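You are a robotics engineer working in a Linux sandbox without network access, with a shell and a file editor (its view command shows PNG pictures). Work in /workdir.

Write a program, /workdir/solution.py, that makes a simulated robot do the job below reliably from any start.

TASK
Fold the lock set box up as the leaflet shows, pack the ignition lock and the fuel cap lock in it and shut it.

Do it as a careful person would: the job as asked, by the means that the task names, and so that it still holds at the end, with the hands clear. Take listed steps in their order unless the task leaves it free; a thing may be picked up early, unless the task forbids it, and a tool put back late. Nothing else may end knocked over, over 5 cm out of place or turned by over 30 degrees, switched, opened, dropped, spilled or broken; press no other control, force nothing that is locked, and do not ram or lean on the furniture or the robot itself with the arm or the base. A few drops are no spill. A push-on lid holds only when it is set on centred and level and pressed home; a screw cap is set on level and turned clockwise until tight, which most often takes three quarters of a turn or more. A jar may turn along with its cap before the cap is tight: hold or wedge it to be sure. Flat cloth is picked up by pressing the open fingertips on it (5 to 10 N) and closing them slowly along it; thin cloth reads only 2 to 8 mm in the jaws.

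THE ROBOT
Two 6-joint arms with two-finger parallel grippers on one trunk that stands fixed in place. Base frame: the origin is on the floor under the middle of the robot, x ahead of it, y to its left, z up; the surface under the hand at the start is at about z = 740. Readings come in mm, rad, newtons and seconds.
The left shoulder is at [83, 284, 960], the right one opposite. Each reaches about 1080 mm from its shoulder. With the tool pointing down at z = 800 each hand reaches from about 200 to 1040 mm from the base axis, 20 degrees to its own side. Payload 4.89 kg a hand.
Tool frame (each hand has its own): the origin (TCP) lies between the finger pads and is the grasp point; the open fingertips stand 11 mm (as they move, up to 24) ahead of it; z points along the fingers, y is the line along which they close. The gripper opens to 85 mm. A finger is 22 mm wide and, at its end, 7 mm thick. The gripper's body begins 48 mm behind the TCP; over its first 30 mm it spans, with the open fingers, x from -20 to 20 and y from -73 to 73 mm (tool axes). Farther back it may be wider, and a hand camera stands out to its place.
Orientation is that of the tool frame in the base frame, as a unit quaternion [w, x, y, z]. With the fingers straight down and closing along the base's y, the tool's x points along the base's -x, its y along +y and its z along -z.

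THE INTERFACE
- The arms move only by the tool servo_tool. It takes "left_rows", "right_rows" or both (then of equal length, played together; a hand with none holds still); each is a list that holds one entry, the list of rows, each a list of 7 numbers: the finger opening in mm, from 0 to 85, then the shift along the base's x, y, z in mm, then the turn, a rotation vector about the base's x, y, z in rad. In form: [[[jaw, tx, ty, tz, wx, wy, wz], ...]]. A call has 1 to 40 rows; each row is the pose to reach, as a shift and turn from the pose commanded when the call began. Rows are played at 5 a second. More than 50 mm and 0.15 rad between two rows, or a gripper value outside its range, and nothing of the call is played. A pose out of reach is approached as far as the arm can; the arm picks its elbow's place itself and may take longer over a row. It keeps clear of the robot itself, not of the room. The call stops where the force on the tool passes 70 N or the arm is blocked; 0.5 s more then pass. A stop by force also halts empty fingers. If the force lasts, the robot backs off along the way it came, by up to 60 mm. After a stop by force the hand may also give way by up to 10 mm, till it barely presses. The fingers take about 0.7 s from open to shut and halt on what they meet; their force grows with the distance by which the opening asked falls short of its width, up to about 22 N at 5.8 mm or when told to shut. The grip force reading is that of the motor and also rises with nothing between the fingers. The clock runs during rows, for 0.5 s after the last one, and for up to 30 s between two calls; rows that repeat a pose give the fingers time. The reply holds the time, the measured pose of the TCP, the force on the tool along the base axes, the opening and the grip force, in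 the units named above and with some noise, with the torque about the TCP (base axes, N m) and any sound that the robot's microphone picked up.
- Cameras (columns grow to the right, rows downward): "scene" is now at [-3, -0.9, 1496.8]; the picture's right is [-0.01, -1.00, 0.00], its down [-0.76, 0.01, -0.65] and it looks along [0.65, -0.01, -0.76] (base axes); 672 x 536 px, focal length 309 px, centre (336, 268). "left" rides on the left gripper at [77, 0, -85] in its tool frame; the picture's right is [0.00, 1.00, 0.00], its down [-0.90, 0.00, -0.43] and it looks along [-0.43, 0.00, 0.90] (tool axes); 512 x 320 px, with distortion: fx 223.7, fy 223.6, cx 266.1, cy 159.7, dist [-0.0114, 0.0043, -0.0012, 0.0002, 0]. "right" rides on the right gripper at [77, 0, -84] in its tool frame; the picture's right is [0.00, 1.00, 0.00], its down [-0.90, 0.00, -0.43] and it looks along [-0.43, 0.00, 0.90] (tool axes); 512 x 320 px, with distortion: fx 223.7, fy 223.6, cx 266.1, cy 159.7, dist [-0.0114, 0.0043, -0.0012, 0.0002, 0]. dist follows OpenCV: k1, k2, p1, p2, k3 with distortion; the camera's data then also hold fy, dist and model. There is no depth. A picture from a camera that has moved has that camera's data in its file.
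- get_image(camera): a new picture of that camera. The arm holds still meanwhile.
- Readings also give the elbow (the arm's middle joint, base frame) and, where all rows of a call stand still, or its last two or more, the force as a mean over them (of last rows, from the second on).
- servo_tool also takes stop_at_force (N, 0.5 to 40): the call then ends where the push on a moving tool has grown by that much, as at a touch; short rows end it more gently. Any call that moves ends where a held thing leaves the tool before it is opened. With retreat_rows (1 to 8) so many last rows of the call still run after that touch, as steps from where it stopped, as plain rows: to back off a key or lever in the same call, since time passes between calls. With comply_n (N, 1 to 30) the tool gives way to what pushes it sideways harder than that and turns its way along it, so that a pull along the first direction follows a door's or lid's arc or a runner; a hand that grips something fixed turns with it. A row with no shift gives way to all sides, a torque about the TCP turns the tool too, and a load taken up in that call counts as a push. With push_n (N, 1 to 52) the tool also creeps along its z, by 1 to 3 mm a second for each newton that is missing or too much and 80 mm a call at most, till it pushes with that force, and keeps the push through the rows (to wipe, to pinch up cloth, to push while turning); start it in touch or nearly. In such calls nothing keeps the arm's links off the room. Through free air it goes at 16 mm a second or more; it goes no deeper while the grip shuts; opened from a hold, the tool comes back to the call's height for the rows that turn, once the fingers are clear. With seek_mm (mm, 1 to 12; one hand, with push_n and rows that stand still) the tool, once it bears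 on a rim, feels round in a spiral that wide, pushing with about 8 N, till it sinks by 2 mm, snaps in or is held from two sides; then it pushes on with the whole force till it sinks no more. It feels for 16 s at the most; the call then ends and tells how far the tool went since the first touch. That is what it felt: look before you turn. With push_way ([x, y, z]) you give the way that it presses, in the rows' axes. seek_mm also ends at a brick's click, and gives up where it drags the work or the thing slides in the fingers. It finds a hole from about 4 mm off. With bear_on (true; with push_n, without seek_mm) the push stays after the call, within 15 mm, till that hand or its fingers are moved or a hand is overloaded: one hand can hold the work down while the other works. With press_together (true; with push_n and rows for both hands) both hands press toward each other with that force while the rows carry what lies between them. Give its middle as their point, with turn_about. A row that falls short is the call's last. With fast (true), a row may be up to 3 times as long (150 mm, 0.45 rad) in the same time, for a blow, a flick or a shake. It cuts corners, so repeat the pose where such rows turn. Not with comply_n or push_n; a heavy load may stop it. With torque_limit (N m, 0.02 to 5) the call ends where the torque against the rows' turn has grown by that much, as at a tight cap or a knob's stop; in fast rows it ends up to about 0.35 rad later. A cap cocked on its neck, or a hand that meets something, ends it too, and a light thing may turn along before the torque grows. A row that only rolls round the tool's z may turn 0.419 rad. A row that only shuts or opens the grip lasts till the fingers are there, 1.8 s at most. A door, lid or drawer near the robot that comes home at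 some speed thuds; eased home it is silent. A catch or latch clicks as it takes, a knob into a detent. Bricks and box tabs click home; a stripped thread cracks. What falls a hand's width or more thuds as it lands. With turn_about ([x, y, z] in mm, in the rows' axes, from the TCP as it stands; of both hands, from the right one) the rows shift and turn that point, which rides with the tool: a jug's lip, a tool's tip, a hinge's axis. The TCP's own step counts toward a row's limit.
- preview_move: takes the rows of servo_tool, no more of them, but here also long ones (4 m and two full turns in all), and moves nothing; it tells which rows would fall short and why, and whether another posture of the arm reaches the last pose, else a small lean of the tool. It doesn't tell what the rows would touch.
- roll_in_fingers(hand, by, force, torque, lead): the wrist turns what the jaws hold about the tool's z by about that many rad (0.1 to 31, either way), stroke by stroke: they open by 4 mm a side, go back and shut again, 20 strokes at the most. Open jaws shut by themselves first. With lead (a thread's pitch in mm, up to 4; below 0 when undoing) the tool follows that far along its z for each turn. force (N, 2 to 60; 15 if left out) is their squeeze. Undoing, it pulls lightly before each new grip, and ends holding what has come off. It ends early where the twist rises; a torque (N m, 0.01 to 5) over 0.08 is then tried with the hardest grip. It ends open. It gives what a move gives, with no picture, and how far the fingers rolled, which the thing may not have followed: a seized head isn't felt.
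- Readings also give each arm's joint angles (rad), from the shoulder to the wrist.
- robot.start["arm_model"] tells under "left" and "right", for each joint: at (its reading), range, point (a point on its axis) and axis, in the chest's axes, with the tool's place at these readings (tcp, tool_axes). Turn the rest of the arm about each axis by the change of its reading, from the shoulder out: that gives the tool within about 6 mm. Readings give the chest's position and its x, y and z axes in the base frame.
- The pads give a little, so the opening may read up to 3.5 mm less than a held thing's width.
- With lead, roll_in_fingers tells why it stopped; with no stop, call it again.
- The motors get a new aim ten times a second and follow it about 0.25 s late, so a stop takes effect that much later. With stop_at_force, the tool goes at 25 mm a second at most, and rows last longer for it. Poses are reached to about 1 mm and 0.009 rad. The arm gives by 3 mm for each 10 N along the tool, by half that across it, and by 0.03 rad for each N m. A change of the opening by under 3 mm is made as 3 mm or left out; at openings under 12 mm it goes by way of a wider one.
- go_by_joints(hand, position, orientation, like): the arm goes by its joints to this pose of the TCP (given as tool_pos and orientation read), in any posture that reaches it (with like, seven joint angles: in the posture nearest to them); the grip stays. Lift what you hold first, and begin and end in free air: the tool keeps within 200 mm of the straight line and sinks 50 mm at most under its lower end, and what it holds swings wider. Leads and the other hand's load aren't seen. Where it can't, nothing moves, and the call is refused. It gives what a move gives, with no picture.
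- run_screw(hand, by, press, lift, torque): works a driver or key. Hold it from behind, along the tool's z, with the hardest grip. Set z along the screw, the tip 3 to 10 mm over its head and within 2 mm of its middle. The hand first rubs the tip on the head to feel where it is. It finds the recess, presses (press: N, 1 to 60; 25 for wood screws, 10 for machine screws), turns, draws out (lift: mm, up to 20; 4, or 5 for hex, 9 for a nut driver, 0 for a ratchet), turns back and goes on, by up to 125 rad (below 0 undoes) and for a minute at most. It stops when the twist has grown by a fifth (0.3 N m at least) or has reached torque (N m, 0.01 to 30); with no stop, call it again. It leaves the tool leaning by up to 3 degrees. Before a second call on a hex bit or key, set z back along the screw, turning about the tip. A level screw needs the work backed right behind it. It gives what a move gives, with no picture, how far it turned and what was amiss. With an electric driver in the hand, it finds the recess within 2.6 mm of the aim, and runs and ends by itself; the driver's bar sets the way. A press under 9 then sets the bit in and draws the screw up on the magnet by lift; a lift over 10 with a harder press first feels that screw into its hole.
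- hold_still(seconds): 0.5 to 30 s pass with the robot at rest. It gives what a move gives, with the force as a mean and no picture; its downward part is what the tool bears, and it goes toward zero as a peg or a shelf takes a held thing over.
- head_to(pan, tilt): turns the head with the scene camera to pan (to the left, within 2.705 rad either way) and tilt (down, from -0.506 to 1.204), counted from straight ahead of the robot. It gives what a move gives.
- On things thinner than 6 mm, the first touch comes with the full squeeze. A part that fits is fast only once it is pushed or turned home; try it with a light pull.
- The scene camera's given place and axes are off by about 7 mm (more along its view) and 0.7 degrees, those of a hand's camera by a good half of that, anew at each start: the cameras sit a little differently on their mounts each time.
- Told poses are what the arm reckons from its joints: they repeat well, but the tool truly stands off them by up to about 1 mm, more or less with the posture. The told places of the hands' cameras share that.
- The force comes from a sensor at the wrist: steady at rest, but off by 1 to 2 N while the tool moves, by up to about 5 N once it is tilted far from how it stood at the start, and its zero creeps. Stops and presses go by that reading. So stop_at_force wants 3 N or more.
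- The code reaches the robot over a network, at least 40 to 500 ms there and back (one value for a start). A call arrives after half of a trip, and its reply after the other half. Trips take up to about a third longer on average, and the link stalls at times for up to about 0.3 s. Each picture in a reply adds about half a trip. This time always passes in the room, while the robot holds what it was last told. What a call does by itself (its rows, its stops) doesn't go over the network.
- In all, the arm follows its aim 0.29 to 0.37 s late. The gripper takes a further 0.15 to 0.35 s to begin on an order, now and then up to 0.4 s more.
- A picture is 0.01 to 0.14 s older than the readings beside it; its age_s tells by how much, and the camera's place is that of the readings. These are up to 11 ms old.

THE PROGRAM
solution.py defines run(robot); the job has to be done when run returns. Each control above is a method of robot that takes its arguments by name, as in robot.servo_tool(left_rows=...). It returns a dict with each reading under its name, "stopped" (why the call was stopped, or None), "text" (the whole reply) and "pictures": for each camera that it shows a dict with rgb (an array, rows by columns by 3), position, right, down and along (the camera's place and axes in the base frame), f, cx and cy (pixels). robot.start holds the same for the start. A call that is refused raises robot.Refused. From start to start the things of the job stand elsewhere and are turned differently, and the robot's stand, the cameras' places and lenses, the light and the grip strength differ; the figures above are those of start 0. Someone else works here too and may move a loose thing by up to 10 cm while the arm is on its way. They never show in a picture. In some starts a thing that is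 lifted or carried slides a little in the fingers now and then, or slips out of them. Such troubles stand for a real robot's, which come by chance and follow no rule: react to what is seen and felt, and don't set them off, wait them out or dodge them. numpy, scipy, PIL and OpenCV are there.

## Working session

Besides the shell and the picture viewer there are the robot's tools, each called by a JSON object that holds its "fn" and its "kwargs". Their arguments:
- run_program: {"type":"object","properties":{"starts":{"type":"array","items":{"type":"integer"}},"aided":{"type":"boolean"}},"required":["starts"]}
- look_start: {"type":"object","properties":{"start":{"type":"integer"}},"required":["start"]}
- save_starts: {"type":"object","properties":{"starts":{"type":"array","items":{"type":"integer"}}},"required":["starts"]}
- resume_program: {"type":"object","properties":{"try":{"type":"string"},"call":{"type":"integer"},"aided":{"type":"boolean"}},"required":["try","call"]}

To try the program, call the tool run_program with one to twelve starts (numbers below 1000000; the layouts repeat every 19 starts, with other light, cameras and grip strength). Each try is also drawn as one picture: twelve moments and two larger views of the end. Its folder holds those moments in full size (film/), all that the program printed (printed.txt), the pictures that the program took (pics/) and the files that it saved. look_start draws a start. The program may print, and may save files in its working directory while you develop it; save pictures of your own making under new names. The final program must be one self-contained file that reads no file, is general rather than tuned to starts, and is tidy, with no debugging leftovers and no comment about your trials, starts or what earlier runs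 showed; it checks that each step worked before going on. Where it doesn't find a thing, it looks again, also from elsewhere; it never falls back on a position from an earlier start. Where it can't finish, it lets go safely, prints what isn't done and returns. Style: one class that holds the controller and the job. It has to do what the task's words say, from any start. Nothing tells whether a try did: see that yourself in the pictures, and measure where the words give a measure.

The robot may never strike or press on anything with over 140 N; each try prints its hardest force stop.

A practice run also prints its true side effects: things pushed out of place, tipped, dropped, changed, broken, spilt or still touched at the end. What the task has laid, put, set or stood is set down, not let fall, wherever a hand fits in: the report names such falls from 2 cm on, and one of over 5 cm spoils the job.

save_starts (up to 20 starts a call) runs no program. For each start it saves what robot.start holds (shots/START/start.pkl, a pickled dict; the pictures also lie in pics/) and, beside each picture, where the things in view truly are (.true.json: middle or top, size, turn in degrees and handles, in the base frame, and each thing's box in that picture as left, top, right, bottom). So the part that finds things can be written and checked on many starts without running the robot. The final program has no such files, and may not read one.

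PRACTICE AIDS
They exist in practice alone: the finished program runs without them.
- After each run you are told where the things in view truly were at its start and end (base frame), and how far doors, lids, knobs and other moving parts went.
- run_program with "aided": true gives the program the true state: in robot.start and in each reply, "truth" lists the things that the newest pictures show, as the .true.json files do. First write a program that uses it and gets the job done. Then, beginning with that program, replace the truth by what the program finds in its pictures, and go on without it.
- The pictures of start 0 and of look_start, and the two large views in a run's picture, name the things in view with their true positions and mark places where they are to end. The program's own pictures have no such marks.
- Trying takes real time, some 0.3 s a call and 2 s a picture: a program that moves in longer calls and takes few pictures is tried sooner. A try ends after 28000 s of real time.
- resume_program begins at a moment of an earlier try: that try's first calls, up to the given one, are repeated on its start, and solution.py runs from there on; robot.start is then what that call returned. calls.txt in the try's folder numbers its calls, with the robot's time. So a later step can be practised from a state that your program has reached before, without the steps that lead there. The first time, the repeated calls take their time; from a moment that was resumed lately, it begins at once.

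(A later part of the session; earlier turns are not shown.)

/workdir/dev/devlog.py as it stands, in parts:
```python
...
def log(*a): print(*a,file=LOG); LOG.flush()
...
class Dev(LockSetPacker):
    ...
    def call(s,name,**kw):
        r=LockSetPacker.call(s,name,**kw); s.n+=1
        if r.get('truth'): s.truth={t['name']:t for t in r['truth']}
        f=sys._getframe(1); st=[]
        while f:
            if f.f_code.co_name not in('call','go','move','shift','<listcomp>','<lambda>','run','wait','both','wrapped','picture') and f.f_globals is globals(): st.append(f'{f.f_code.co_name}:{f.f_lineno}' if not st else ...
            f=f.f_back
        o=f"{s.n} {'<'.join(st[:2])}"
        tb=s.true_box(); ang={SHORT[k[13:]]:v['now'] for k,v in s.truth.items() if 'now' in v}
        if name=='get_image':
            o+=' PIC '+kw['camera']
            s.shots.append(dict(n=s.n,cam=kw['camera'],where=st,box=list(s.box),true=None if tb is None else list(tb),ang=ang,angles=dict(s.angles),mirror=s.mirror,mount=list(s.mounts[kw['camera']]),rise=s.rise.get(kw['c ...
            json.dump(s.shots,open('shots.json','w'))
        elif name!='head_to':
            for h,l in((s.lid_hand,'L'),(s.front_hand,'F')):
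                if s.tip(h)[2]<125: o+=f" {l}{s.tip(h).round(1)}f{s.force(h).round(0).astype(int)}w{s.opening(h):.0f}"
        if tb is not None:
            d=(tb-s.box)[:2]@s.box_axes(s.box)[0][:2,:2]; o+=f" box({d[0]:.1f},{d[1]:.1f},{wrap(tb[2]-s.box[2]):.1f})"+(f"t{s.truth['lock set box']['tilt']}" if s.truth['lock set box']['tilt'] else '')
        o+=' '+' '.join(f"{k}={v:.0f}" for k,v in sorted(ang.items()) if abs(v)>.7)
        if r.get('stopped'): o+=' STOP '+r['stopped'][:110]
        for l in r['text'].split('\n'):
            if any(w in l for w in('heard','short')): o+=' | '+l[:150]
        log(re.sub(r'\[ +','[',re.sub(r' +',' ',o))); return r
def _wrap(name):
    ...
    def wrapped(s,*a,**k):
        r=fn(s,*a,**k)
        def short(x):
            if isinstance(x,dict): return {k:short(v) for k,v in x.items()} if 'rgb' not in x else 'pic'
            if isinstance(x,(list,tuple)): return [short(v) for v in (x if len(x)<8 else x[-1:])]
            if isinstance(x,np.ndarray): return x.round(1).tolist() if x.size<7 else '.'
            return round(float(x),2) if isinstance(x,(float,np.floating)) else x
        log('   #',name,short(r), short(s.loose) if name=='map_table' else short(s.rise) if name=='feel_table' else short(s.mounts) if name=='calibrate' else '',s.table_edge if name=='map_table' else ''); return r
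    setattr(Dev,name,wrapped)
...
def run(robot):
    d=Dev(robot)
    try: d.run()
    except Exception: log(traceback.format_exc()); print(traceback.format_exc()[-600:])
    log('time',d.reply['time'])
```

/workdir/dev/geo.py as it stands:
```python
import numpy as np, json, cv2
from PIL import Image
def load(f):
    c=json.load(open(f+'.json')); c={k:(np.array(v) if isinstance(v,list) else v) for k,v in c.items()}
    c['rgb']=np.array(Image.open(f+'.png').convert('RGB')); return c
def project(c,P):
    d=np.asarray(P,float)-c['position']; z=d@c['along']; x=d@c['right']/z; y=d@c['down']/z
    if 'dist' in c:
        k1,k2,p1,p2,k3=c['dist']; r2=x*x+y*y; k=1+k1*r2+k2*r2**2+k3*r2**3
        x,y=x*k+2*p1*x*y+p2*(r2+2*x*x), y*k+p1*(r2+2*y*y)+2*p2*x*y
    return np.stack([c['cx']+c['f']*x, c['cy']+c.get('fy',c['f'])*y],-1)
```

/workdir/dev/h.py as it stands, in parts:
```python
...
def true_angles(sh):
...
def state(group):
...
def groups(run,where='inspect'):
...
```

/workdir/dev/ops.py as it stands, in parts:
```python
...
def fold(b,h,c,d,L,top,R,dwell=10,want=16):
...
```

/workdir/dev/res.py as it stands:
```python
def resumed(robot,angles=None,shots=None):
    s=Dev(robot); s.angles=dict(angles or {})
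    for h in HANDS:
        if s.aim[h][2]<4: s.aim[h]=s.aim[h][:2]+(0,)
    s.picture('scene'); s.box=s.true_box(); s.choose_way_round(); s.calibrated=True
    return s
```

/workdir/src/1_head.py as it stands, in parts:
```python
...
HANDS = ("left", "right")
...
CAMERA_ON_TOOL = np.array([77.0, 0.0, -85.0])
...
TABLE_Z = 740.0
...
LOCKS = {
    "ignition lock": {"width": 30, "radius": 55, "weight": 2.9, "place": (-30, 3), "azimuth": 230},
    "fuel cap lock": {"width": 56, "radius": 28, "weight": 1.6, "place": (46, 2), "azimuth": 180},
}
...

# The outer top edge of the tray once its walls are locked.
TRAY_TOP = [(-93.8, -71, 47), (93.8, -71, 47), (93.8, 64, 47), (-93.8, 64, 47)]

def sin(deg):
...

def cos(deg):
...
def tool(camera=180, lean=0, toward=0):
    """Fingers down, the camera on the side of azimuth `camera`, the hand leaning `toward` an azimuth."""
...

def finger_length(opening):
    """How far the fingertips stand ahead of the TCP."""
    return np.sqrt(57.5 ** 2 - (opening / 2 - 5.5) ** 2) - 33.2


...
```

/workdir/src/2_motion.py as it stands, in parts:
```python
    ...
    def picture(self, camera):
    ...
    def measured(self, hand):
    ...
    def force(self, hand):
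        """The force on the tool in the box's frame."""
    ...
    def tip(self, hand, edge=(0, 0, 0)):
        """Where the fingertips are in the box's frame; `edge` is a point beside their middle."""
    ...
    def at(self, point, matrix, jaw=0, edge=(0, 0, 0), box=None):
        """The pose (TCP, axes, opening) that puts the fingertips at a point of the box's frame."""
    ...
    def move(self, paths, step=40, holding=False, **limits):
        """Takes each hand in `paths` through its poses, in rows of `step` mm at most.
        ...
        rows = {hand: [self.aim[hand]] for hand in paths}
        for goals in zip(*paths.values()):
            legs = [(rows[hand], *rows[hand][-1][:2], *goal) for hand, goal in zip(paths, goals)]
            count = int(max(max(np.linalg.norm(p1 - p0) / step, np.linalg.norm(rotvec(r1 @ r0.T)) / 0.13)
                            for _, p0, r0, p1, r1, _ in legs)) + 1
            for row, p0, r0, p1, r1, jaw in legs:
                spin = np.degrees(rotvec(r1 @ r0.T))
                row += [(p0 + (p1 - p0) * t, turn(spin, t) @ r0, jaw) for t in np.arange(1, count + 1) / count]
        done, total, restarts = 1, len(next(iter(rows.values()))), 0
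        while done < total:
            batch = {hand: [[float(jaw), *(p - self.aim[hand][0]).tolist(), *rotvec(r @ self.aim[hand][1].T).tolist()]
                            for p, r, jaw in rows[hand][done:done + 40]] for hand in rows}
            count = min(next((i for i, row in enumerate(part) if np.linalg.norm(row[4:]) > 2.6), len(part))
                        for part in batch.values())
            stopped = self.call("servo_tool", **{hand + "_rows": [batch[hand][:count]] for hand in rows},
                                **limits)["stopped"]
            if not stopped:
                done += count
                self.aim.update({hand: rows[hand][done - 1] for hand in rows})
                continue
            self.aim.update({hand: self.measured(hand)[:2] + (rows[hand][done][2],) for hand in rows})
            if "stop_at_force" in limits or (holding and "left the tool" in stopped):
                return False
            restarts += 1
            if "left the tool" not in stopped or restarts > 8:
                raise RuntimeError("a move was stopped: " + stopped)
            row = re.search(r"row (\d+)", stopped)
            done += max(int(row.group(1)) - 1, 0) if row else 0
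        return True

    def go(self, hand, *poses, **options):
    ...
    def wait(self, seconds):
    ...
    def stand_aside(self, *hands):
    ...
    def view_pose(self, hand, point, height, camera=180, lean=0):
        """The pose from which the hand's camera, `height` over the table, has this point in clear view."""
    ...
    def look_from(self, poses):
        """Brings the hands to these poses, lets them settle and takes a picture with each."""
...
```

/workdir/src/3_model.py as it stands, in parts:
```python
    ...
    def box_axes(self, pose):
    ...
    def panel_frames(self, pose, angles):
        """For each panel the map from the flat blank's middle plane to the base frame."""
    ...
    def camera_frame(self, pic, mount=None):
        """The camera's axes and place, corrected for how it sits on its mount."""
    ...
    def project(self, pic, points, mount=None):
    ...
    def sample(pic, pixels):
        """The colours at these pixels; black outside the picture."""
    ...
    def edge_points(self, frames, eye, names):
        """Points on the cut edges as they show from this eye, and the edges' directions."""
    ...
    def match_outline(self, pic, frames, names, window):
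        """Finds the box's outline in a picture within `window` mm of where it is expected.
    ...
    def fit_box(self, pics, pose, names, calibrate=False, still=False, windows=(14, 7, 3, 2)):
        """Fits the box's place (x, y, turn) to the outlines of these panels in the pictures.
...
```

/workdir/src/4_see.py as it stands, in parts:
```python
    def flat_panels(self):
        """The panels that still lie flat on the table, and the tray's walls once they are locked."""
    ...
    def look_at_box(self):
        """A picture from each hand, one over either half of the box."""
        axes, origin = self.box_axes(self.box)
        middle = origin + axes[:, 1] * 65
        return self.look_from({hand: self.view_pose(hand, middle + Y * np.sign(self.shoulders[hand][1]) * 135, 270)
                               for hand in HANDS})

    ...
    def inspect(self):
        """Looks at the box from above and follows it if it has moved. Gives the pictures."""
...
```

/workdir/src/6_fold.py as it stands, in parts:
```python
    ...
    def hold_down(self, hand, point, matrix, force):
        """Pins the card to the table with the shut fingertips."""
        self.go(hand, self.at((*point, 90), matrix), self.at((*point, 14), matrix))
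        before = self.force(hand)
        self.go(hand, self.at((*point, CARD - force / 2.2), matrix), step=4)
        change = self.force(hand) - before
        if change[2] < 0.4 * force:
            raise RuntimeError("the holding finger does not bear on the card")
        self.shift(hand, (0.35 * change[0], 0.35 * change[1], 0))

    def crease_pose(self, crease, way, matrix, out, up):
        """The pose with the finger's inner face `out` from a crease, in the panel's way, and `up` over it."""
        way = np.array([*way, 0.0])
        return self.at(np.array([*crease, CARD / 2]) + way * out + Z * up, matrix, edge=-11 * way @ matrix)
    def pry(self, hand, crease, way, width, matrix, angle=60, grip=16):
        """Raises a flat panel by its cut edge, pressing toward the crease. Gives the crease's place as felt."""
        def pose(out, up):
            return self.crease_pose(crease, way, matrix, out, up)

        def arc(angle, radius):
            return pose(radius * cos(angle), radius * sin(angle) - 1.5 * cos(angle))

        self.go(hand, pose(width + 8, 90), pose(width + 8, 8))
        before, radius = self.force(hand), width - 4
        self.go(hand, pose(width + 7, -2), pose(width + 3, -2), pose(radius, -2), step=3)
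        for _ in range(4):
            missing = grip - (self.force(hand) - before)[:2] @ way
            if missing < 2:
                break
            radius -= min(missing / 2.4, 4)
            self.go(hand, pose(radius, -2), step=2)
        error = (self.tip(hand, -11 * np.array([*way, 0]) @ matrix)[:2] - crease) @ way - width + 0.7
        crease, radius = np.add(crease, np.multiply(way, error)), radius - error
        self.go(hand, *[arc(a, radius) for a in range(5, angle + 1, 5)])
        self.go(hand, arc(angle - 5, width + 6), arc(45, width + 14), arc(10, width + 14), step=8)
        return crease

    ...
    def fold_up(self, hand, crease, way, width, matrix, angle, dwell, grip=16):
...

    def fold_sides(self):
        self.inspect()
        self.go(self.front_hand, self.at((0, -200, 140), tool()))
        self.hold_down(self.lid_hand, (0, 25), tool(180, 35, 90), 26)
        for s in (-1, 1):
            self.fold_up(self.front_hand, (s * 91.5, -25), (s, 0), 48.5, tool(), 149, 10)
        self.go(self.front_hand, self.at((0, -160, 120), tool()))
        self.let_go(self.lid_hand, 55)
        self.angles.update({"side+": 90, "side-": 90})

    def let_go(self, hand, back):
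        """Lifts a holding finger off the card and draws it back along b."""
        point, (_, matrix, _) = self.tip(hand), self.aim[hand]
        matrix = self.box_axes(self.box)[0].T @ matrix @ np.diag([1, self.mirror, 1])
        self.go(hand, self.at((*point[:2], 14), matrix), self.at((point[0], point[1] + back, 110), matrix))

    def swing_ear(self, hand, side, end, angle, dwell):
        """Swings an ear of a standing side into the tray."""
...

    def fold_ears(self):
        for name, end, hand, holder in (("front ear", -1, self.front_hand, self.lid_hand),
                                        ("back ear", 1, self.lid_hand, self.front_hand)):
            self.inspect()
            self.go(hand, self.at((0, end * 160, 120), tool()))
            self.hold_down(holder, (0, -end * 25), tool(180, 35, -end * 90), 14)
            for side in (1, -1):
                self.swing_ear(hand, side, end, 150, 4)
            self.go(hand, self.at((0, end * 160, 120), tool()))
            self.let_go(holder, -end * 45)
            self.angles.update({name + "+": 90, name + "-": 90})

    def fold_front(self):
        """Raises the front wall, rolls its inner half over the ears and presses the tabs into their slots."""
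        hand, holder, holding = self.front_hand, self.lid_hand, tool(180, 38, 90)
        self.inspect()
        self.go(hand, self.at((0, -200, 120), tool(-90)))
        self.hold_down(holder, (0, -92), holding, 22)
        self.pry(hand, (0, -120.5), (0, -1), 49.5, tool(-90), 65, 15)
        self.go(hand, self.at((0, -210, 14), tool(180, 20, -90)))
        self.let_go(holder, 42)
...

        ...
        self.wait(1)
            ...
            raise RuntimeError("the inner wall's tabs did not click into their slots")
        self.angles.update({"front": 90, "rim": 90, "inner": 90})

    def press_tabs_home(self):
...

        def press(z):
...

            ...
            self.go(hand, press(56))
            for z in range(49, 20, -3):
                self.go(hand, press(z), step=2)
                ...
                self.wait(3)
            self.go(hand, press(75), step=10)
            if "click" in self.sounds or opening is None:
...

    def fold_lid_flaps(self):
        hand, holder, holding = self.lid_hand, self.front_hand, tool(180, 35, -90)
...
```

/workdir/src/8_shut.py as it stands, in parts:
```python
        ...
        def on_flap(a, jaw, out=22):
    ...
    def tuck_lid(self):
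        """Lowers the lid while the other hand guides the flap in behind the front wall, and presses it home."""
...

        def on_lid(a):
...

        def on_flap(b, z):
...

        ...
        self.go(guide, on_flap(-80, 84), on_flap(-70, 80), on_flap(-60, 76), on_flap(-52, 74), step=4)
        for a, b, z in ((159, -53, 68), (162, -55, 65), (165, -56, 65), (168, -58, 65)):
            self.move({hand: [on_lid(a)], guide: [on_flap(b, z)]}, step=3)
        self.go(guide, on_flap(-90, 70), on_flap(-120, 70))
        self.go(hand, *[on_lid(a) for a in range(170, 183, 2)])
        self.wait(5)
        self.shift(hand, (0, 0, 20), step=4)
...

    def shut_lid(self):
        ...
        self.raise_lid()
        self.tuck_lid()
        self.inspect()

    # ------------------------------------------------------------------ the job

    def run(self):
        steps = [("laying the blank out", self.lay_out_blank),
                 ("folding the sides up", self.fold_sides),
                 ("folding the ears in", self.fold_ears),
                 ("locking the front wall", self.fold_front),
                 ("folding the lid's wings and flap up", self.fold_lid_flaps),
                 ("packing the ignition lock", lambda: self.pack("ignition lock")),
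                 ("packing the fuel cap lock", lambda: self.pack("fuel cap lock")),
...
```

```bash
cd /workdir && python3 - <<'E'
p='src/1_head.py'; t=open(p).read()
t=t.replace('''
# The outer top edge''','''
# The stretch of each paired panel's cut edge that shows the card's flutes: its a, and its b from and to.
FLUTED_EDGES = {"side": (140, -60, 60), "front ear": (138, -105, -67), "back ear": (138, 67, 102), "wing": (127.2, 168, 223)}
FLUTE_PITCH = 7.7

# The outer top edge''')
open(p,'w').write(t)
p='src/4_see.py'; t=open(p).read()
t+='''
    def flute_angle(self, pics, name):
        """The angle at which the flutes in a panel's upturned edge show best; 0 if they show nowhere."""
        a, low, high = FLUTED_EDGES[name[:-1]]
        b = np.arange(low, high, 0.7)
        line = np.column_stack([np.full(len(b), float(name[-1] + "1") * a), b, 0 * b])
        angles = np.arange(30, 131)
        frames = [self.panel_frames(self.box, {**self.angles, name: angle})[name] for angle in angles]
        lines = np.array([line @ matrix.T + shift for matrix, shift in frames])
        score = 0
        for pic in pics:
            grey = self.sample(pic, self.project(pic, lines)).mean(-1)
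            ripple = (grey / (ndimage.gaussian_filter1d(grey, 8) + 10) - 0.9) * (grey.min(1, keepdims=True) > 0)
            wave = ripple * np.exp(2j * np.pi * b / FLUTE_PITCH)
            score += abs(wave @ np.hanning(len(b))) * 2 / len(b)
        self.dbg = score
        return angles[np.argmax(ndimage.gaussian_filter1d(score, 1.5))] if score.max() > 0.05 else 0
'''
open(p,'w').write(t)
E
cat > dev/t4.py <<'E'
exec(open('/workdir/dev/h.py').read())
for run in sys.argv[1:]:
  for g in groups(run):
    if len(g)!=2 or g[0]['true'] is None: continue
    s,P=state(g); pose,ag=s.fit_box(P,s.box,s.flat_panels(),windows=(10,5,3,2))
    if ag<.5: continue
    s.box=pose; A=true_angles(g[0]); A.update(true_angles(g[1])); o=f"{run} {g[0]['n']}"
    for k in ('side','front ear','back ear','wing'):
        for tag in '+-':
            n=k+tag; v=s.flute_angle(P,n); d=s.dbg.copy(); m=d.max(); i=d.argmax(); d[max(i-10,0):i+11]=0
            o+=f" {k[0]}{tag} {A.get(n,np.nan):.0f}/{v}({m*100:.0f},{d.max()*100:.0f})"
            if k=='side' and v: s.angles[n]=v
    print(o)
E
python3 dev/t4.py  029_start4 032_start1 032_start16 032_start4 032_start9
```

```text
029_start4 47 s+ 0/0(2,1) s- nan/0(0,0) f+ 0/0(1,1) f- 0/0(0,0) b+ 0/120(5,4) b- nan/0(0,0) w+ 0/0(2,1) w- 0/0(1,1)
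029_start4 73 s+ 84/84(17,2) s- 84/0(0,0) f+ -6/0(3,2) f- -5/0(4,1) b+ -6/0(3,2) b- nan/0(1,1) w+ 0/0(2,1) w- nan/0(0,0)
029_start4 90 s+ 81/80(14,2) s- 81/0(0,0) f+ 84/81(15,1) f- 83/78(15,3) b+ -6/0(2,2) b- nan/0(1,1) w+ 0/0(2,1) w- nan/0(1,0)
029_start4 107 s+ 81/80(13,2) s- 82/0(1,0) f+ 84/81(16,2) f- 83/78(15,3) b+ 84/83(14,2) b- nan/85(17,12) w+ 0/0(2,1) w- nan/0(0,0)
029_start4 148 s+ 85/87(18,1) s- 85/0(1,0) f+ 84/0(5,4) f- 83/0(0,0) b+ 84/83(14,3) b- nan/81(13,1) w+ 0/0(2,1) w- nan/0(1,0)
032_start1 65 s+ -0/0(1,1) s- nan/0(0,0) f+ 0/0(1,1) f- 0/0(0,0) b+ 0/128(10,8) b- nan/0(0,0) w+ 0/0(2,1) w- 0/0(1,1)
032_start1 91 s+ 84/82(20,1) s- 85/84(19,0) f+ -1/0(1,1) f- -7/0(3,3) b+ -1/0(1,1) b- nan/33(6,5) w+ 0/0(1,1) w- nan/0(1,1)
032_start1 108 s+ 81/80(22,1) s- 82/81(20,0) f+ 84/83(11,1) f- 86/81(12,3) b+ -1/0(1,1) b- nan/39(6,6) w+ 0/0(1,1) w- nan/0(1,1)
032_start1 125 s+ 81/81(21,1) s- 82/81(18,0) f+ 84/82(19,2) f- 86/82(13,3) b+ 83/79(17,3) b- nan/81(27,5) w+ 0/0(1,1) w- nan/0(1,1)
032_start1 168 s+ 89/87(20,1) s- 89/89(20,0) f+ 90/0(3,3) f- 90/0(2,2) b+ 82/78(19,6) b- nan/82(30,2) w+ 0/0(1,1) w- nan/0(1,0)
032_start1 239 s+ 89/88(20,2) s- 89/88(20,2) f+ 90/0(3,3) f- 90/0(2,2) b+ 82/78(18,7) b- nan/81(24,4) w+ 95/95(22,3) w- 95/93(29,0)
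032_start1 269 s+ 89/89(8,2) s- 90/88(21,2) f+ 90/0(3,3) f- nan/0(1,1) b+ 86/60(9,6) b- 87/85(17,7) w+ 94/50(7,3) w- 95/74(10,6)
032_start16 65 s+ 0/0(1,1) s- nan/0(0,0) f+ 0/0(1,1) f- -0/0(0,0) b+ 0/46(7,6) b- nan/0(0,0) w+ 0/0(1,1) w- 0/0(1,0)
032_start16 90 s+ 83/82(29,1) s- 84/0(1,1) f+ -1/0(1,1) f- -5/0(3,1) b+ -1/0(2,1) b- nan/0(5,4) w+ 0/0(1,1) w- nan/0(1,1)
032_start16 107 s+ 80/79(15,1) s- 81/0(1,0) f+ 83/80(12,2) f- 84/79(11,2) b+ -1/0(2,1) b- nan/0(5,3) w+ 0/0(1,1) w- nan/0(1,0)
032_start16 124 s+ 81/80(19,1) s- 82/0(1,0) f+ 83/80(11,2) f- 83/80(12,3) b+ 84/82(29,3) b- nan/85(28,7) w+ -0/0(2,1) w- nan/0(1,1)
032_start16 171 s+ 89/87(23,1) s- 89/0(2,1) f+ 90/0(2,2) f- 90/0(2,1) b+ 83/81(24,5) b- nan/83(37,4) w+ 0/0(1,1) w- nan/0(1,1)
032_start4 47 s+ 0/0(2,1) s- nan/0(0,0) f+ 0/0(1,1) f- 0/0(0,0) b+ 0/118(5,3) b- nan/0(0,0) w+ 0/0(2,1) w- 0/0(1,1)
032_start4 73 s+ 84/84(16,2) s- 84/0(0,0) f+ -1/0(2,2) f- -6/0(3,1) b+ -1/0(3,2) b- nan/0(1,1) w+ 0/0(2,1) w- nan/0(0,0)
032_start4 90 s+ 81/80(13,2) s- 82/0(0,0) f+ 84/82(17,2) f- 83/79(16,3) b+ -1/0(2,1) b- nan/0(2,2) w+ 0/0(2,1) w- nan/0(1,0)
032_start4 107 s+ 81/80(16,1) s- 82/0(0,0) f+ 84/81(15,1) f- 83/79(15,4) b+ 84/83(14,2) b- nan/85(16,1) w+ 0/0(2,1) w- nan/0(0,0)
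032_start4 154 s+ 89/87(16,2) s- 89/0(0,0) f+ 90/0(2,2) f- 90/0(0,0) b+ 84/83(16,4) b- nan/84(16,2) w+ 0/0(2,1) w- nan/0(1,1)
032_start9 47 s+ -0/0(2,1) s- nan/0(0,0) f+ 0/0(1,1) f- 0/0(0,0) b+ 0/60(6,3) b- nan/0(0,0) w+ 0/0(2,2) w- 0/0(0,0)
032_start9 73 s+ 84/83(17,1) s- 84/85(10,0) f+ -5/0(2,2) f- -1/0(2,2) b+ -5/0(2,1) b- nan/32(6,3) w+ 0/0(2,2) w- nan/0(0,0)
032_start9 90 s+ 81/80(16,1) s- 81/0(1,0) f+ 83/77(11,1) f- 84/77(12,5) b+ -5/0(1,1) b- nan/0(3,3) w+ 0/0(2,2) w- nan/0(0,0)
032_start9 107 s+ 81/80(17,1) s- 81/0(1,1) f+ 83/79(13,1) f- 84/78(15,4) b+ 83/84(14,2) b- nan/77(20,7) w+ 0/0(2,2) w- nan/0(0,0)
032_start9 151 s+ 89/88(21,1) s- 89/89(28,1) f+ 90/0(3,2) f- 90/0(4,2) b+ 83/82(14,3) b- nan/84(22,3) w+ 0/0(2,2) w- nan/0(0,0)
032_start9 221 s+ 89/88(21,2) s- 89/88(28,1) f+ 90/0(3,3) f- 90/0(3,2) b+ 83/82(15,4) b- nan/84(20,4) w+ 95/93(18,4) w- 94/93(18,0)
032_start9 251 s+ 90/88(20,2) s- 90/90(31,1) f+ 90/0(3,2) f- 90/0(3,2) b+ 84/83(16,5) b- nan/82(24,4) w+ 95/49(17,3) w- 94/76(16,4)
```

```bash
cd /workdir && python3 - <<'E'
def sub(p,a,b,cnt=1):
    t=open(p).read(); assert a in t,(p,a); open(p,'w').write(t.replace(a,b,cnt))
def between(p,a,b,new):
    t=open(p).read(); i=t.index(a); j=t.index(b,i) if b else len(t); open(p,'w').write(t[:i]+new+t[j:])
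m='src/2_motion.py'
sub(m,'''        done, total, restarts = 1, len(next(iter(rows.values()))), 0
''','''        done, total, restarts = 1, len(next(iter(rows.values()))), 0
        both = {hand: rows.get(hand, [self.aim[hand]] * total) for hand in HANDS}
''')
sub(m,'''            self.aim.update({hand: self.measured(hand)[:2] + (rows[hand][done][2],) for hand in rows})
''','''            # After a stop both hands count from where they stand, so a hand that was pressing has to press anew.
            rows = both
            self.aim = {hand: self.measured(hand)[:2] + rows[hand][done][2:] for hand in HANDS}
''')
v='src/4_see.py'
sub(v,"np.sign(self.shoulders[hand][1]) * 135, 270)","np.sign(self.shoulders[hand][1]) * 135, 310)")
between(v,'    def flute_angle','','''    def flute_angle(self, pics, name):
        """The angle at which the flutes in a panel's upturned edge show best; 0 if they show nowhere."""
        a, low, high = FLUTED_EDGES[name[:-1]]
        b = np.arange(low, high, 0.7)
        line = np.column_stack([np.full(len(b), a if name.endswith("+") else -a), b, 0 * b])
        angles = np.arange(50, 126)
        frames = [self.panel_frames(self.box, {**self.angles, name: angle})[name] for angle in angles]
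        lines = np.array([line @ matrix.T + shift for matrix, shift in frames])
        score = 0
        for pic in pics:
            grey = self.sample(pic, self.project(pic, lines)).mean(-1)
            ripple = (grey / (ndimage.gaussian_filter1d(grey, 8) + 10) - 0.9) * (grey.min(1, keepdims=True) > 0)
            score += abs(ripple @ (np.exp(2j * np.pi * b / FLUTE_PITCH) * np.hanning(len(b)))) * 2 / len(b)
        self.dbg = score
        return int(angles[np.argmax(ndimage.gaussian_filter1d(score, 1.5))]) if score.max() > 0.05 else 0

    def agreement(self, pics, names, angles):
        """How many points of these panels' outline the pictures show where these angles would put them."""
        frames, count = self.panel_frames(self.box, {**self.angles, **angles}), 0
        for pic in pics:
            found, pixels, normal, _ = self.match_outline(pic, frames, names, 1)
            expected = self.project(pic, self.edge_points(frames, self.camera_frame(pic)[1], names)[0][found])
            count += np.exp(-np.sum((pixels - expected) * normal, 1) ** 2 / 4).sum()
        return count

    def measure_angle(self, pics, name):
        if name[:-1] in FLUTED_EDGES:
            return self.flute_angle(pics, name)
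        return max(range(0, 100, 3), key=lambda angle: self.agreement(pics, [name], {name: angle}))
''')
f='src/6_fold.py'
sub(f,'''        error = (self.tip(hand, -11 * np.array([*way, 0]) @ matrix)[:2] - crease) @ way - width + 0.7
        crease, radius = np.add(crease, np.multiply(way, error)), radius - error
''','''        error = (self.tip(hand, -11 * np.array([*way, 0]) @ matrix)[:2] - crease) @ way - width + 0.7
        if abs(error) < 6:
            crease, radius = np.add(crease, np.multiply(way, error)), radius - error
''')
between(f,'    def fold_sides','    def let_go','''    def fold_until_done(self, fold, least):
        """Has `fold` bend the panels named in `least` until each is seen to stand at its least angle."""
        left = list(least)
        for attempt in range(4):
            fold(left, attempt)
            self.angles.update({name: least[name] for name in left})
            pics = self.inspect()
            self.angles.update({name: self.measure_angle(pics, name) for name in left})
            left = [name for name in left if self.angles[name] < least[name]]
            if not left:
                return
        raise RuntimeError("these panels do not stay up: " + ", ".join(left))

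    def bend_sides(self, names, attempt):
        self.go(self.front_hand, self.at((0, -200, 140), tool()))
        self.hold_down(self.lid_hand, (0, 25), tool(180, 35, 90), 26)
        for s in signs(names):
            self.fold_up(self.front_hand, (s * 91.5, -25), (s, 0), 48.5, tool(), 149 + 3 * attempt, 10)
        self.go(self.front_hand, self.at((0, -160, 120), tool()))
        self.let_go(self.lid_hand, 55)

    def fold_sides(self):
        self.inspect()
        self.fold_until_done(self.bend_sides, {"side-": 76, "side+": 76})

''')
between(f,'    def fold_ears','    def fold_front','''    def bend_ears(self, names, attempt):
        end = 1 if names[0].startswith("back") else -1
        hand, holder = (self.lid_hand, self.front_hand)[::end]
        self.go(hand, self.at((0, end * 160, 120), tool()))
        self.hold_down(holder, (0, -end * 25), tool(180, 35, -end * 90), 14)
        for side in signs(names):
            self.swing_ear(hand, side, end, 150, 4 + 4 * attempt)
        self.go(hand, self.at((0, end * 160, 120), tool()))
        self.let_go(holder, -end * 45)

    def fold_ears(self):
        self.fold_until_done(self.bend_ears, {"front ear+": 68, "front ear-": 68})
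        self.fold_until_done(self.bend_ears, {"back ear+": 68, "back ear-": 68})

''')
sub(f,'''tool(180, 38, 90)
        self.inspect()
''','''tool(180, 38, 90)
''')
sub(f,'''        self.angles.update({"front": 90, "rim": 90, "inner": 90})
''','''        self.angles.update({name: 90 for name in ("front", "rim", "inner", "side+", "side-", "front ear+", "front ear-")})
        self.inspect()
''')
between(f,'''            for z in range(49, 20, -3):''','''            self.go(hand, press(75), step=10)''','''            for z in range(46, 15, -3):
                self.go(hand, press(z), step=2)
                if (self.force(hand) - before)[2] > (41 if "click" in self.sounds else 52):
                    break
            self.wait(3)
''')
between(f,'    def fold_lid_flaps','','''    def bend_lid_flaps(self, names, attempt):
        hand, holder, holding = self.lid_hand, self.front_hand, tool(180, 35, -90)
        self.move({holder: [self.at((0, -20, 140), holding)], hand: [self.at((0, 260, 140), tool())]})
        if signs(names):
            self.hold_down(holder, (0, 157), holding, 22)
            for s in signs(names):
                self.fold_up(hand, (s * 87, 205), (s, 0), 40, tool(), 164, 10 + 8 * attempt, grip=14)
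            self.let_go(holder, 0)
        if "flap" in names:
            self.go(hand, self.at((60, 300, 120), tool()), self.at((0, 300, 120), tool(90)))
            self.hold_down(holder, (0, 178), holding, 24)
            self.fold_up(hand, (0, 245), (0, 1), 39, tool(90), 110, 0, grip=18)
            self.let_go(holder, -20)
        self.go(holder, self.at((0, -65, 140), tool()))

    def fold_lid_flaps(self):
        self.fold_until_done(self.bend_lid_flaps, {"wing-": 90, "wing+": 90, "flap": 39})
''')
sub('src/1_head.py','''def finger_length''','''def signs(names):
    """On which sides of the box the paired panels among these lie."""
    return [1 if name.endswith("+") else -1 for name in names if name[-1] in "+-"]


def finger_length''')
sub(v,'''a if name.endswith("+") else -a''','''a * signs([name])[0]''')
s='src/8_shut.py'
sub(s,'''        for a, b, z in ((159, -53, 68), (162, -55, 65), (165, -56, 65), (168, -58, 65)):
            self.move({hand: [on_lid(a)], guide: [on_flap(b, z)]}, step=3)
        self.go(guide, on_flap(-90, 70), on_flap(-120, 70))
        self.go(hand, *[on_lid(a) for a in range(170, 183, 2)])
''','''        before = self.force(hand)
        for push in (0, 4, 8):
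            self.go(hand, on_lid(156), step=3)
            for a, b, z in ((159, -53, 68), (162, -55, 65), (165, -56, 65), (168, -58, 65)):
                self.move({hand: [on_lid(a)], guide: [on_flap(b + push, z)]}, step=3)
            if (self.force(hand) - before)[2] < 7:
                break
        self.go(guide, on_flap(-90, 70), on_flap(-120, 70))
        self.go(hand, *[on_lid(a) for a in range(170, 183, 2)], stop_at_force=20)
''')
sub(s,'''        self.tuck_lid()
        self.inspect()
''','''        self.tuck_lid()
        self.look_at_box()
        axes, origin = self.box_axes(self.box)
        for hand, cam, lean in ((self.front_hand, 180, 35), (self.front_hand, 180 + 60 * self.mirror, 35)):
            self.stand_aside()
            self.look_from({hand: self.view_pose2(hand, origin, 200, cam, lean)})

    def view_pose2(self, hand, point, height, camera, lean):
        matrix = tool(camera, lean, camera)
        sight = matrix @ [-sin(12), 0, cos(12)]
        return np.array([*point[:2], TABLE_Z + 40]) + sight * (height - 40) / sight[2] - matrix @ CAMERA_ON_TOOL, matrix, 85
''')
E
python3 - <<'E'
t=open('/workdir/dev/devlog.py').read()
t=t.replace("""        if r.get('stopped'):""","""        for h in HANDS:
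            if name=='get_image' and np.linalg.norm(s.measured(h)[0]-s.aim[h][0])>3: o+=f' DRIFT {h} {s.measured(h)[0]-s.aim[h][0]}'
        if name=='get_image': o+=''.join(f" {k[:3]}{np.round(v['centre']).astype(int)}" for k,v in s.truth.items() if k in LOCKS)
        if r.get('stopped'):""")
t=t.replace("short(s.loose) if name=='map_table' else","(a[1],round(s.dbg.max(),2)) if name=='measure_angle' else short(s.loose) if name=='map_table' else")
t=t.replace("""    log('time',d.reply['time'])""","""    log('time',d.reply['time'])
    if robot.start.get('truth'): d.picture('scene')""")
open('/workdir/dev/devlog.py','w').write(t)
E
./mk; sed -n '/def view_pose/,/return pose/p' src/2_motion.py
```

```text
1233 solution.py
    def view_pose(self, hand, point, height, camera=180, lean=0):
        """The pose from which the hand's camera, `height` over the table, has this point in clear view."""
        matrix = tool(camera, lean, camera + 180)
        for _ in range(2):
            sight = matrix @ [-sin(12), 0, cos(12)]
            position = np.array([*point[:2], TABLE_Z]) + sight * height / sight[2] - matrix @ CAMERA_ON_TOOL
            pose, matrix = (position, matrix, 85), self.reach_lean(hand, position) @ matrix
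        return pose
```

```bash
cd /workdir && python3 - <<'E'
p='src/8_shut.py'; t=open(p).read()
i=t.index("        for hand, cam, lean in (("); j=t.index("    # ------------------------------------------------------------------ the job")
t=t[:i]+'''        for hand, cam in ((self.front_hand, 180), (self.front_hand, 180 + 60 * self.mirror)):
            self.stand_aside()
            self.look_from({hand: self.view_pose(hand, origin - 30 * np.array([cos(cam), sin(cam), 0]), 200, cam, -35)})

'''+t[j:]
open(p,'w').write(t)
E
cat > dev/ed.py <<'E'
def sub(p,a,b,cnt=1):
    p='/workdir/'+p; t=open(p).read(); assert a in t,(p,a); open(p,'w').write(t.replace(a,b,cnt))
def between(p,a,b,new):
    p='/workdir/'+p; t=open(p).read(); i=t.index(a); j=t.index(b,i) if b else len(t); open(p,'w').write(t[:i]+new+t[j:])
E
./mk
```

```text
1228 solution.py
```

{"fn": "run_program", "kwargs": {"starts": [0,1,2,3,4,5], "aided": true}}

```text
start 0: the program ran to its end; ended at 676 s after 264 calls; force stops 0; side effects: none; picture: runs/033_start0/film.png
truly, at the start (base frame, mm): lock set box middle [642.0, 36.0, 741.0], turned -38.0 degrees; ignition lock middle [626.0, -381.0, 757.0], turned 118.0 degrees; lock set box inside top [643.0, 37.0, 743.0], turned -38.0 degrees; fuel cap lock middle [712.0, 395.0, 756.0], turned 177.0 degrees; lock set box inner wall middle [550.0, -80.0, 741.0], turned to 0.0 degrees (shut 90.0, open 0.0); lock set box wall top middle [567.0, -59.0, 741.0], turned to -0.0 degrees (shut 90.0, open 0.0); lock set box front wall middle [584.0, -37.0, 741.0], turned to -0.0 degrees (shut 90.0, open 0.0); lock set box right front ear middle [674.0, -110.0, 741.0], turned to -0.0 degrees (shut 90.0, open 0.0); lock set box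 left front ear middle [493.0, 33.0, 741.0], turned to -0.0 degrees (shut 90.0, open 0.0); lock set box right side middle [733.0, -36.0, 741.0], turned to 0.0 degrees (shut 90.0, open 0.0); lock set box left side middle [551.0, 108.0, 741.0], turned to 0.0 degrees (shut 90.0, open 0.0); lock set box left lid wing middle [674.0, 245.0, 741.0], turned to 0.0 degrees (shut 90.0, open 0.0); lock set box lid flap middle [807.0, 243.0, 741.0], turned to 0.0 degrees (shut 90.0, open 0.0); lock set box back wall middle [700.0, 109.0, 741.0], turned to -0.0 degrees (shut 90.0, open 0.0); lock set box left back ear middle [609.0, 180.0, 741.0], turned to 0.0 degrees (shut 90.0, open 0.0); lock set box lid middle [755.0, 178.0, 741.0], turned to -0.0 degrees (shut 90.0, open 0.0)
truly, at the end (base frame, mm): lock set box inside top [612.0, -67.0, 743.0], turned -1.0 degrees
truly, parts that move: lock set box inner wall turns from 90 (shut) to 0 (open) degrees: 0 at the start, -0.1 to 122.2 on the way, 96.3 at the end; lock set box wall top turns from 90 (shut) to 0 (open) degrees: -0 at the start, -0 to 84.8 on the way, 82.8 at the end; lock set box front wall turns from 90 (shut) to 0 (open) degrees: -0 at the start, -0 to 90.9 on the way, 89.4 at the end; lock set box right front ear turns from 90 (shut) to 0 (open) degrees: -0 at the start, -14.6 to 146 on the way, 89.6 at the end; lock set box left front ear turns from 90 (shut) to 0 (open) degrees: -0 at the start, -14.7 to 147.3 on the way, 89.6 at the end; lock set box right side turns from 90 (shut) to 0 (open) degrees: 0 at the start, 0 to 141.5 on the way, 89.5 at the end; lock set box left side turns from 90 (shut) to 0 (open) degrees: 0 at the start, 0 to 141.6 on the way, 89.7 at the end; lock set box left lid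 wing turns from 90 (shut) to 0 (open) degrees: 0 at the start, 0 to 159 on the way, 94.9 at the end
The box is folded, both locks are in it and its lid is shut.

start 1: the program ran to its end; ended at 636 s after 281 calls; force stops 0; side effects: none; picture: runs/033_start1/film.png
truly, at the start (base frame, mm): lock set box middle [601.0, -63.0, 741.0], turned -109.0 degrees; ignition lock middle [723.0, -364.0, 757.0], turned -163.0 degrees; lock set box inside top [603.0, -64.0, 743.0], turned -109.0 degrees; fuel cap lock middle [694.0, 106.0, 756.0], turned -8.0 degrees; lock set box left side middle [640.0, 46.0, 741.0], turned to 0.0 degrees (shut 90.0, open 0.0); lock set box left front ear middle [550.0, 77.0, 741.0], turned to -0.0 degrees (shut 90.0, open 0.0); lock set box left back ear middle [727.0, 15.0, 741.0], turned to 0.0 degrees (shut 90.0, open 0.0); lock set box right back ear middle [650.0, -203.0, 741.0], turned to 0.0 degrees (shut 90.0, open 0.0); lock set box right lid wing middle [740.0, -224.0, 741.0], turned to 0.0 degrees (shut 90.0, open 0.0); lock set box right side middle [563.0, -173.0, 741.0], turned to 0.0 degrees (shut 90.0, open 0.0); lock set box front wall middle [513.0, -33.0, 741.0], turned to -0.0 degrees (shut 90.0, open 0.0); lock set box wall top middle [487.0, -23.0, 741.0], turned to -0.0 degrees (shut 90.0, open 0.0); lock set box inner wall middle [462.0, -14.0, 741.0], turned to -0.0 degrees (shut 90.0, open 0.0); lock set box back wall middle [689.0, -94.0, 741.0], turned to -0.0 degrees (shut 90.0, open 0.0); lock set box left lid wing middle [810.0, -26.0, 741.0], turned to 0.0 degrees (shut 90.0, open 0.0); lock set box right front ear middle [473.0, -141.0, 741.0], turned to -0.0 degrees (shut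 90.0, open 0.0)
truly, at the end (base frame, mm): lock set box middle [609.0, 65.0, 741.0], turned -180.0 degrees
truly, parts that move: lock set box left side turns from 90 (shut) to 0 (open) degrees: 0 at the start, -0.2 to 142.3 on the way, 89.6 at the end; lock set box left front ear turns from 90 (shut) to 0 (open) degrees: -0 at the start, -17.3 to 144.1 on the way, 89.6 at the end; lock set box left back ear turns from 90 (shut) to 0 (open) degrees: 0 at the start, -17.2 to 143.6 on the way, 89.4 at the end; lock set box right back ear turns from 90 (shut) to 0 (open) degrees: 0 at the start, -17.2 to 145.9 on the way, 89.4 at the end; lock set box right lid wing turns from 90 (shut) to 0 (open) degrees: 0 at the start, 0 to 159.5 on the way, 95.2 at the end; lock set box right side turns from 90 (shut) to 0 (open) degrees: 0 at the start, -0.2 to 142.2 on the way, 89.6 at the end; lock set box front wall turns from 90 (shut) to 0 (open) degrees: -0 at the start, -0 to 90.8 on the way, 89.5 at the end; lock set box wall top turns from 90 (shut) to 0 (open) degrees: -0 at the start, -0 to 83.1 on the way, 81.3 at the end
The box is folded, both locks are in it and its lid is shut.

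start 2: the program ran to its end; ended at 732 s after 288 calls; force stops 0; side effects: none; picture: runs/033_start2/film.png
truly, at the start (base frame, mm): lock set box middle [700.0, -41.0, 741.0], turned 20.0 degrees; ignition lock middle [820.0, -387.0, 757.0], turned -136.0 degrees; lock set box inside top [699.0, -40.0, 743.0], turned 20.0 degrees; fuel cap lock middle [705.0, 270.0, 756.0], turned 114.0 degrees; lock set box lid flap middle [612.0, 208.0, 741.0], turned to 0.0 degrees (shut 90.0, open 0.0); lock set box lid middle [639.0, 130.0, 741.0], turned to -0.0 degrees (shut 90.0, open 0.0); lock set box right lid wing middle [737.0, 167.0, 741.0], turned to 0.0 degrees (shut 90.0, open 0.0); lock set box left lid wing middle [539.0, 97.0, 741.0], turned to 0.0 degrees (shut 90.0, open 0.0); lock set box back wall middle [669.0, 47.0, 741.0], turned to -0.0 degrees (shut 90.0, open 0.0); lock set box right back ear middle [778.0, 85.0, 741.0], turned to 0.0 degrees (shut 90.0, open 0.0); lock set box left front ear middle [623.0, -169.0, 741.0], turned to -0.0 degrees (shut 90.0, open 0.0); lock set box left back ear middle [560.0, 8.0, 741.0], turned to 0.0 degrees (shut 90.0, open 0.0); lock set box left side middle [591.0, -80.0, 741.0], turned to 0.0 degrees (shut 90.0, open 0.0); lock set box inner wall middle [749.0, -180.0, 741.0], turned to 0.0 degrees (shut 90.0, open 0.0); lock set box wall top middle [740.0, -155.0, 741.0], turned to -0.0 degrees (shut 90.0, open 0.0); lock set box front wall middle [731.0, -129.0, 741.0], turned to -0.0 degrees (shut 90.0, open 0.0)
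truly, at the end (base frame, mm): lock set box inside top [663.0, -67.0, 743.0], turned 0.0 degrees
truly, parts that move: lock set box lid flap turns from 90 (shut) to 0 (open) degrees: 0 at the start, 0 to 107.4 on the way, 84.6 at the end; lock set box lid turns from 90 (shut) to 0 (open) degrees: -0 at the start, -0.3 to 95.1 on the way, 95.1 at the end; lock set box right lid wing turns from 90 (shut) to 0 (open) degrees: 0 at the start, 0 to 160.7 on the way, 95.7 at the end; lock set box left lid wing turns from 90 (shut) to 0 (open) degrees: 0 at the start, 0 to 161.5 on the way, 96.2 at the end; lock set box back wall turns from 90 (shut) to 0 (open) degrees: -0 at the start, -0.9 to 90.5 on the way, 87.6 at the end; lock set box right back ear turns from 90 (shut) to 0 (open) degrees: 0 at the start, -14.4 to 142.7 on the way, 89.4 at the end; lock set box left front ear turns from 90 (shut) to 0 (open) degrees: -0 at the start, -17.4 to 147.7 on the way, 89.6 at the end; lock set box left back ear turns from 90 (shut) to 0 (open) degrees: 0 at the start, -17.3 to 147.2 on the way, 89.4 at the end
The box is folded, both locks are in it and its lid is shut.

start 3: the program ran to its end; ended at 606 s after 271 calls; force stops 0; side effects: none; picture: runs/033_start3/film.png
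truly, at the start (base frame, mm): lock set box middle [649.0, 43.0, 741.0], turned 104.0 degrees; ignition lock middle [607.0, -321.0, 757.0], turned 24.0 degrees; lock set box inside top [647.0, 43.0, 743.0], turned 104.0 degrees; fuel cap lock middle [855.0, 232.0, 756.0], turned -100.0 degrees; lock set box left lid wing middle [497.0, -104.0, 741.0], turned to 0.0 degrees (shut 90.0, open 0.0); lock set box left back ear middle [588.0, -92.0, 741.0], turned to 0.0 degrees (shut 90.0, open 0.0); lock set box left side middle [678.0, -69.0, 741.0], turned to -0.0 degrees (shut 90.0, open 0.0); lock set box lid middle [473.0, -2.0, 741.0], turned to -0.0 degrees (shut 90.0, open 0.0); lock set box back wall middle [559.0, 20.0, 741.0], turned to 0.0 degrees (shut 90.0, open 0.0); lock set box lid flap middle [392.0, -23.0, 741.0], turned to -0.0 degrees (shut 90.0, open 0.0); lock set box left front ear middle [770.0, -45.0, 741.0], turned to -0.0 degrees (shut 90.0, open 0.0); lock set box right lid wing middle [444.0, 99.0, 741.0], turned to 0.0 degrees (shut 90.0, open 0.0); lock set box right back ear middle [530.0, 132.0, 741.0], turned to 0.0 degrees (shut 90.0, open 0.0); lock set box front wall middle [739.0, 66.0, 741.0], turned to -0.0 degrees (shut 90.0, open 0.0)
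truly, at the end (base frame, mm): lock set box middle [657.0, 47.0, 741.0], turned 177.0 degrees; ignition lock middle [626.0, 46.0, 760.0], turned -52.0 degrees; lock set box inside top [657.0, 45.0, 743.0], turned 177.0 degrees; fuel cap lock middle [855.0, 232.0, 756.0], turned -100.0 degrees
truly, parts that move: lock set box left lid wing turns from 90 (shut) to 0 (open) degrees: 0 at the start, 0 to 158.8 on the way, 94.8 at the end; lock set box left back ear turns from 90 (shut) to 0 (open) degrees: 0 at the start, -14.1 to 147.1 on the way, 84.8 at the end; lock set box left side turns from 90 (shut) to 0 (open) degrees: -0 at the start, -0.1 to 141.3 on the way, 89 at the end; lock set box lid turns from 90 (shut) to 0 (open) degrees: -0 at the start, -0.3 to 0.2 on the way, 0 at the end; lock set box back wall turns from 90 (shut) to 0 (open) degrees: 0 at the start, -0.8 to 0.4 on the way, 0 at the end; lock set box lid flap turns from 90 (shut) to 0 (open) degrees: -0 at the start, -0 to 101.8 on the way, 50.3 at the end; lock set box left front ear turns from 90 (shut) to 0 (open) degrees: -0 at the start, -14.2 to 145.3 on the way, 89.6 at the end; lock set box right lid wing turns from 90 (shut) to 0 (open) degrees: 0 at the start, 0 to 159.2 on the way, 95.1 at the end
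Stopped because the fuel cap lock could not be packed. Not done: packing the fuel cap lock, shutting the lid.

start 4: the program ran to its end; ended at 614 s after 263 calls; force stops 0; side effects: none; picture: runs/033_start4/film.png
truly, at the start (base frame, mm): lock set box middle [634.0, 33.0, 741.0], turned -155.0 degrees; ignition lock middle [613.0, -323.0, 757.0], turned -116.0 degrees; lock set box inside top [634.0, 31.0, 743.0], turned -155.0 degrees; fuel cap lock middle [769.0, 421.0, 756.0], turned -151.0 degrees; lock set box right back ear middle [568.0, -100.0, 741.0], turned to 0.0 degrees (shut 90.0, open 0.0); lock set box right lid wing middle [617.0, -179.0, 741.0], turned to 0.0 degrees (shut 90.0, open 0.0); lock set box right side middle [529.0, -17.0, 741.0], turned to 0.0 degrees (shut 90.0, open 0.0); lock set box back wall middle [673.0, -52.0, 741.0], turned to -0.0 degrees (shut 90.0, open 0.0); lock set box lid middle [711.0, -132.0, 741.0], turned to -0.0 degrees (shut 90.0, open 0.0); lock set box lid flap middle [746.0, -207.0, 741.0], turned to 0.0 degrees (shut 90.0, open 0.0); lock set box inner wall middle [571.0, 166.0, 741.0], turned to 0.0 degrees (shut 90.0, open 0.0); lock set box right front ear middle [489.0, 69.0, 741.0], turned to -0.0 degrees (shut 90.0, open 0.0); lock set box wall top middle [582.0, 142.0, 741.0], turned to -0.0 degrees (shut 90.0, open 0.0); lock set box left front ear middle [698.0, 168.0, 741.0], turned to -0.0 degrees (shut 90.0, open 0.0); lock set box front wall middle [594.0, 117.0, 741.0], turned to -0.0 degrees (shut 90.0, open 0.0); lock set box left lid wing middle [807.0, -90.0, 741.0], turned to 0.0 degrees (shut 90.0, open 0.0)
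truly, at the end (base frame, mm): lock set box middle [612.0, 92.0, 741.0], turned 180.0 degrees
truly, parts that move: lock set box right back ear turns from 90 (shut) to 0 (open) degrees: 0 at the start, -16.9 to 145.5 on the way, 89.4 at the end; lock set box right lid wing turns from 90 (shut) to 0 (open) degrees: 0 at the start, 0 to 161.8 on the way, 96.2 at the end; lock set box right side turns from 90 (shut) to 0 (open) degrees: 0 at the start, 0 to 142.1 on the way, 89.7 at the end; lock set box back wall turns from 90 (shut) to 0 (open) degrees: -0 at the start, -0.8 to 90.5 on the way, 87.6 at the end; lock set box lid turns from 90 (shut) to 0 (open) degrees: -0 at the start, -0.2 to 94.9 on the way, 94.9 at the end; lock set box lid flap turns from 90 (shut) to 0 (open) degrees: 0 at the start, 0 to 107.5 on the way, 84.7 at the end; lock set box inner wall turns from 90 (shut) to 0 (open) degrees: 0 at the start, -0.1 to 123.1 on the way, 93.5 at the end; lock set box right front ear turns from 90 (shut) to 0 (open) degrees: -0 at the start, -16.9 to 143.9 on the way, 89.6 at the end
The box is folded, both locks are in it and its lid is shut.

start 5: the program ran to its end; ended at 31 s after 20 calls; force stops 0; side effects: none; picture: runs/033_start5/film.png
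truly, at the start (base frame, mm): lock set box middle [702.0, 6.0, 741.0], turned 27.0 degrees; ignition lock middle [724.0, -413.0, 757.0], turned 21.0 degrees; lock set box inside top [701.0, 8.0, 743.0], turned 27.0 degrees; fuel cap lock middle [917.0, 188.0, 756.0], turned -107.0 degrees; lock set box lid flap middle [582.0, 242.0, 741.0], turned to 0.0 degrees (shut 90.0, open 0.0); lock set box lid middle [620.0, 168.0, 741.0], turned to -0.0 degrees (shut 90.0, open 0.0); lock set box left lid wing middle [525.0, 123.0, 741.0], turned to 0.0 degrees (shut 90.0, open 0.0); lock set box right lid wing middle [712.0, 218.0, 741.0], turned to 0.0 degrees (shut 90.0, open 0.0); lock set box back wall middle [660.0, 90.0, 741.0], turned to -0.0 degrees (shut 90.0, open 0.0); lock set box left back ear middle [557.0, 37.0, 741.0], turned to 0.0 degrees (shut 90.0, open 0.0); lock set box right back ear middle [763.0, 141.0, 741.0], turned to 0.0 degrees (shut 90.0, open 0.0); lock set box left front ear middle [642.0, -131.0, 741.0], turned to -0.0 degrees (shut 90.0, open 0.0); lock set box left side middle [599.0, -46.0, 741.0], turned to 0.0 degrees (shut 90.0, open 0.0); lock set box inner wall middle [769.0, -125.0, 741.0], turned to -0.0 degrees (shut 90.0, open 0.0); lock set box wall top middle [757.0, -101.0, 741.0], turned to -0.0 degrees (shut 90.0, open 0.0); lock set box right side middle [805.0, 59.0, 741.0], turned to 0.0 degrees (shut 90.0, open 0.0)
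truly, at the end (base frame, mm): lock set box middle [702.0, 6.0, 741.0], turned 27.0 degrees; ignition lock middle [724.0, -413.0, 757.0], turned 21.0 degrees; lock set box inside top [701.0, 8.0, 743.0], turned 27.0 degrees; fuel cap lock middle [917.0, 188.0, 756.0], turned -107.0 degrees
truly, parts that move: lock set box lid flap turns from 90 (shut) to 0 (open) degrees: 0 at the start, 0 to 0 on the way, 0 at the end; lock set box lid turns from 90 (shut) to 0 (open) degrees: -0 at the start, -0 to -0 on the way, -0 at the end; lock set box left lid wing turns from 90 (shut) to 0 (open) degrees: 0 at the start, 0 to 0 on the way, 0 at the end; lock set box right lid wing turns from 90 (shut) to 0 (open) degrees: 0 at the start, 0 to 0 on the way, 0 at the end; lock set box back wall turns from 90 (shut) to 0 (open) degrees: -0 at the start, -0 to -0 on the way, -0 at the end; lock set box left back ear turns from 90 (shut) to 0 (open) degrees: 0 at the start, 0 to 0 on the way, 0 at the end; lock set box right back ear turns from 90 (shut) to 0 (open) degrees: 0 at the start, 0 to 0 on the way, 0 at the end; lock set box left front ear turns from 90 (shut) to 0 (open) degrees: -0 at the start, -0 to -0 on the way, -0 at the end
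Stopped because the hands' cameras do not find the box. Not done: laying the blank out, folding the sides up, folding the ears in, locking the front wall, folding the lid's wings and flap up, packing the ignition lock, packing the fuel cap lock, shutting the lid.
```

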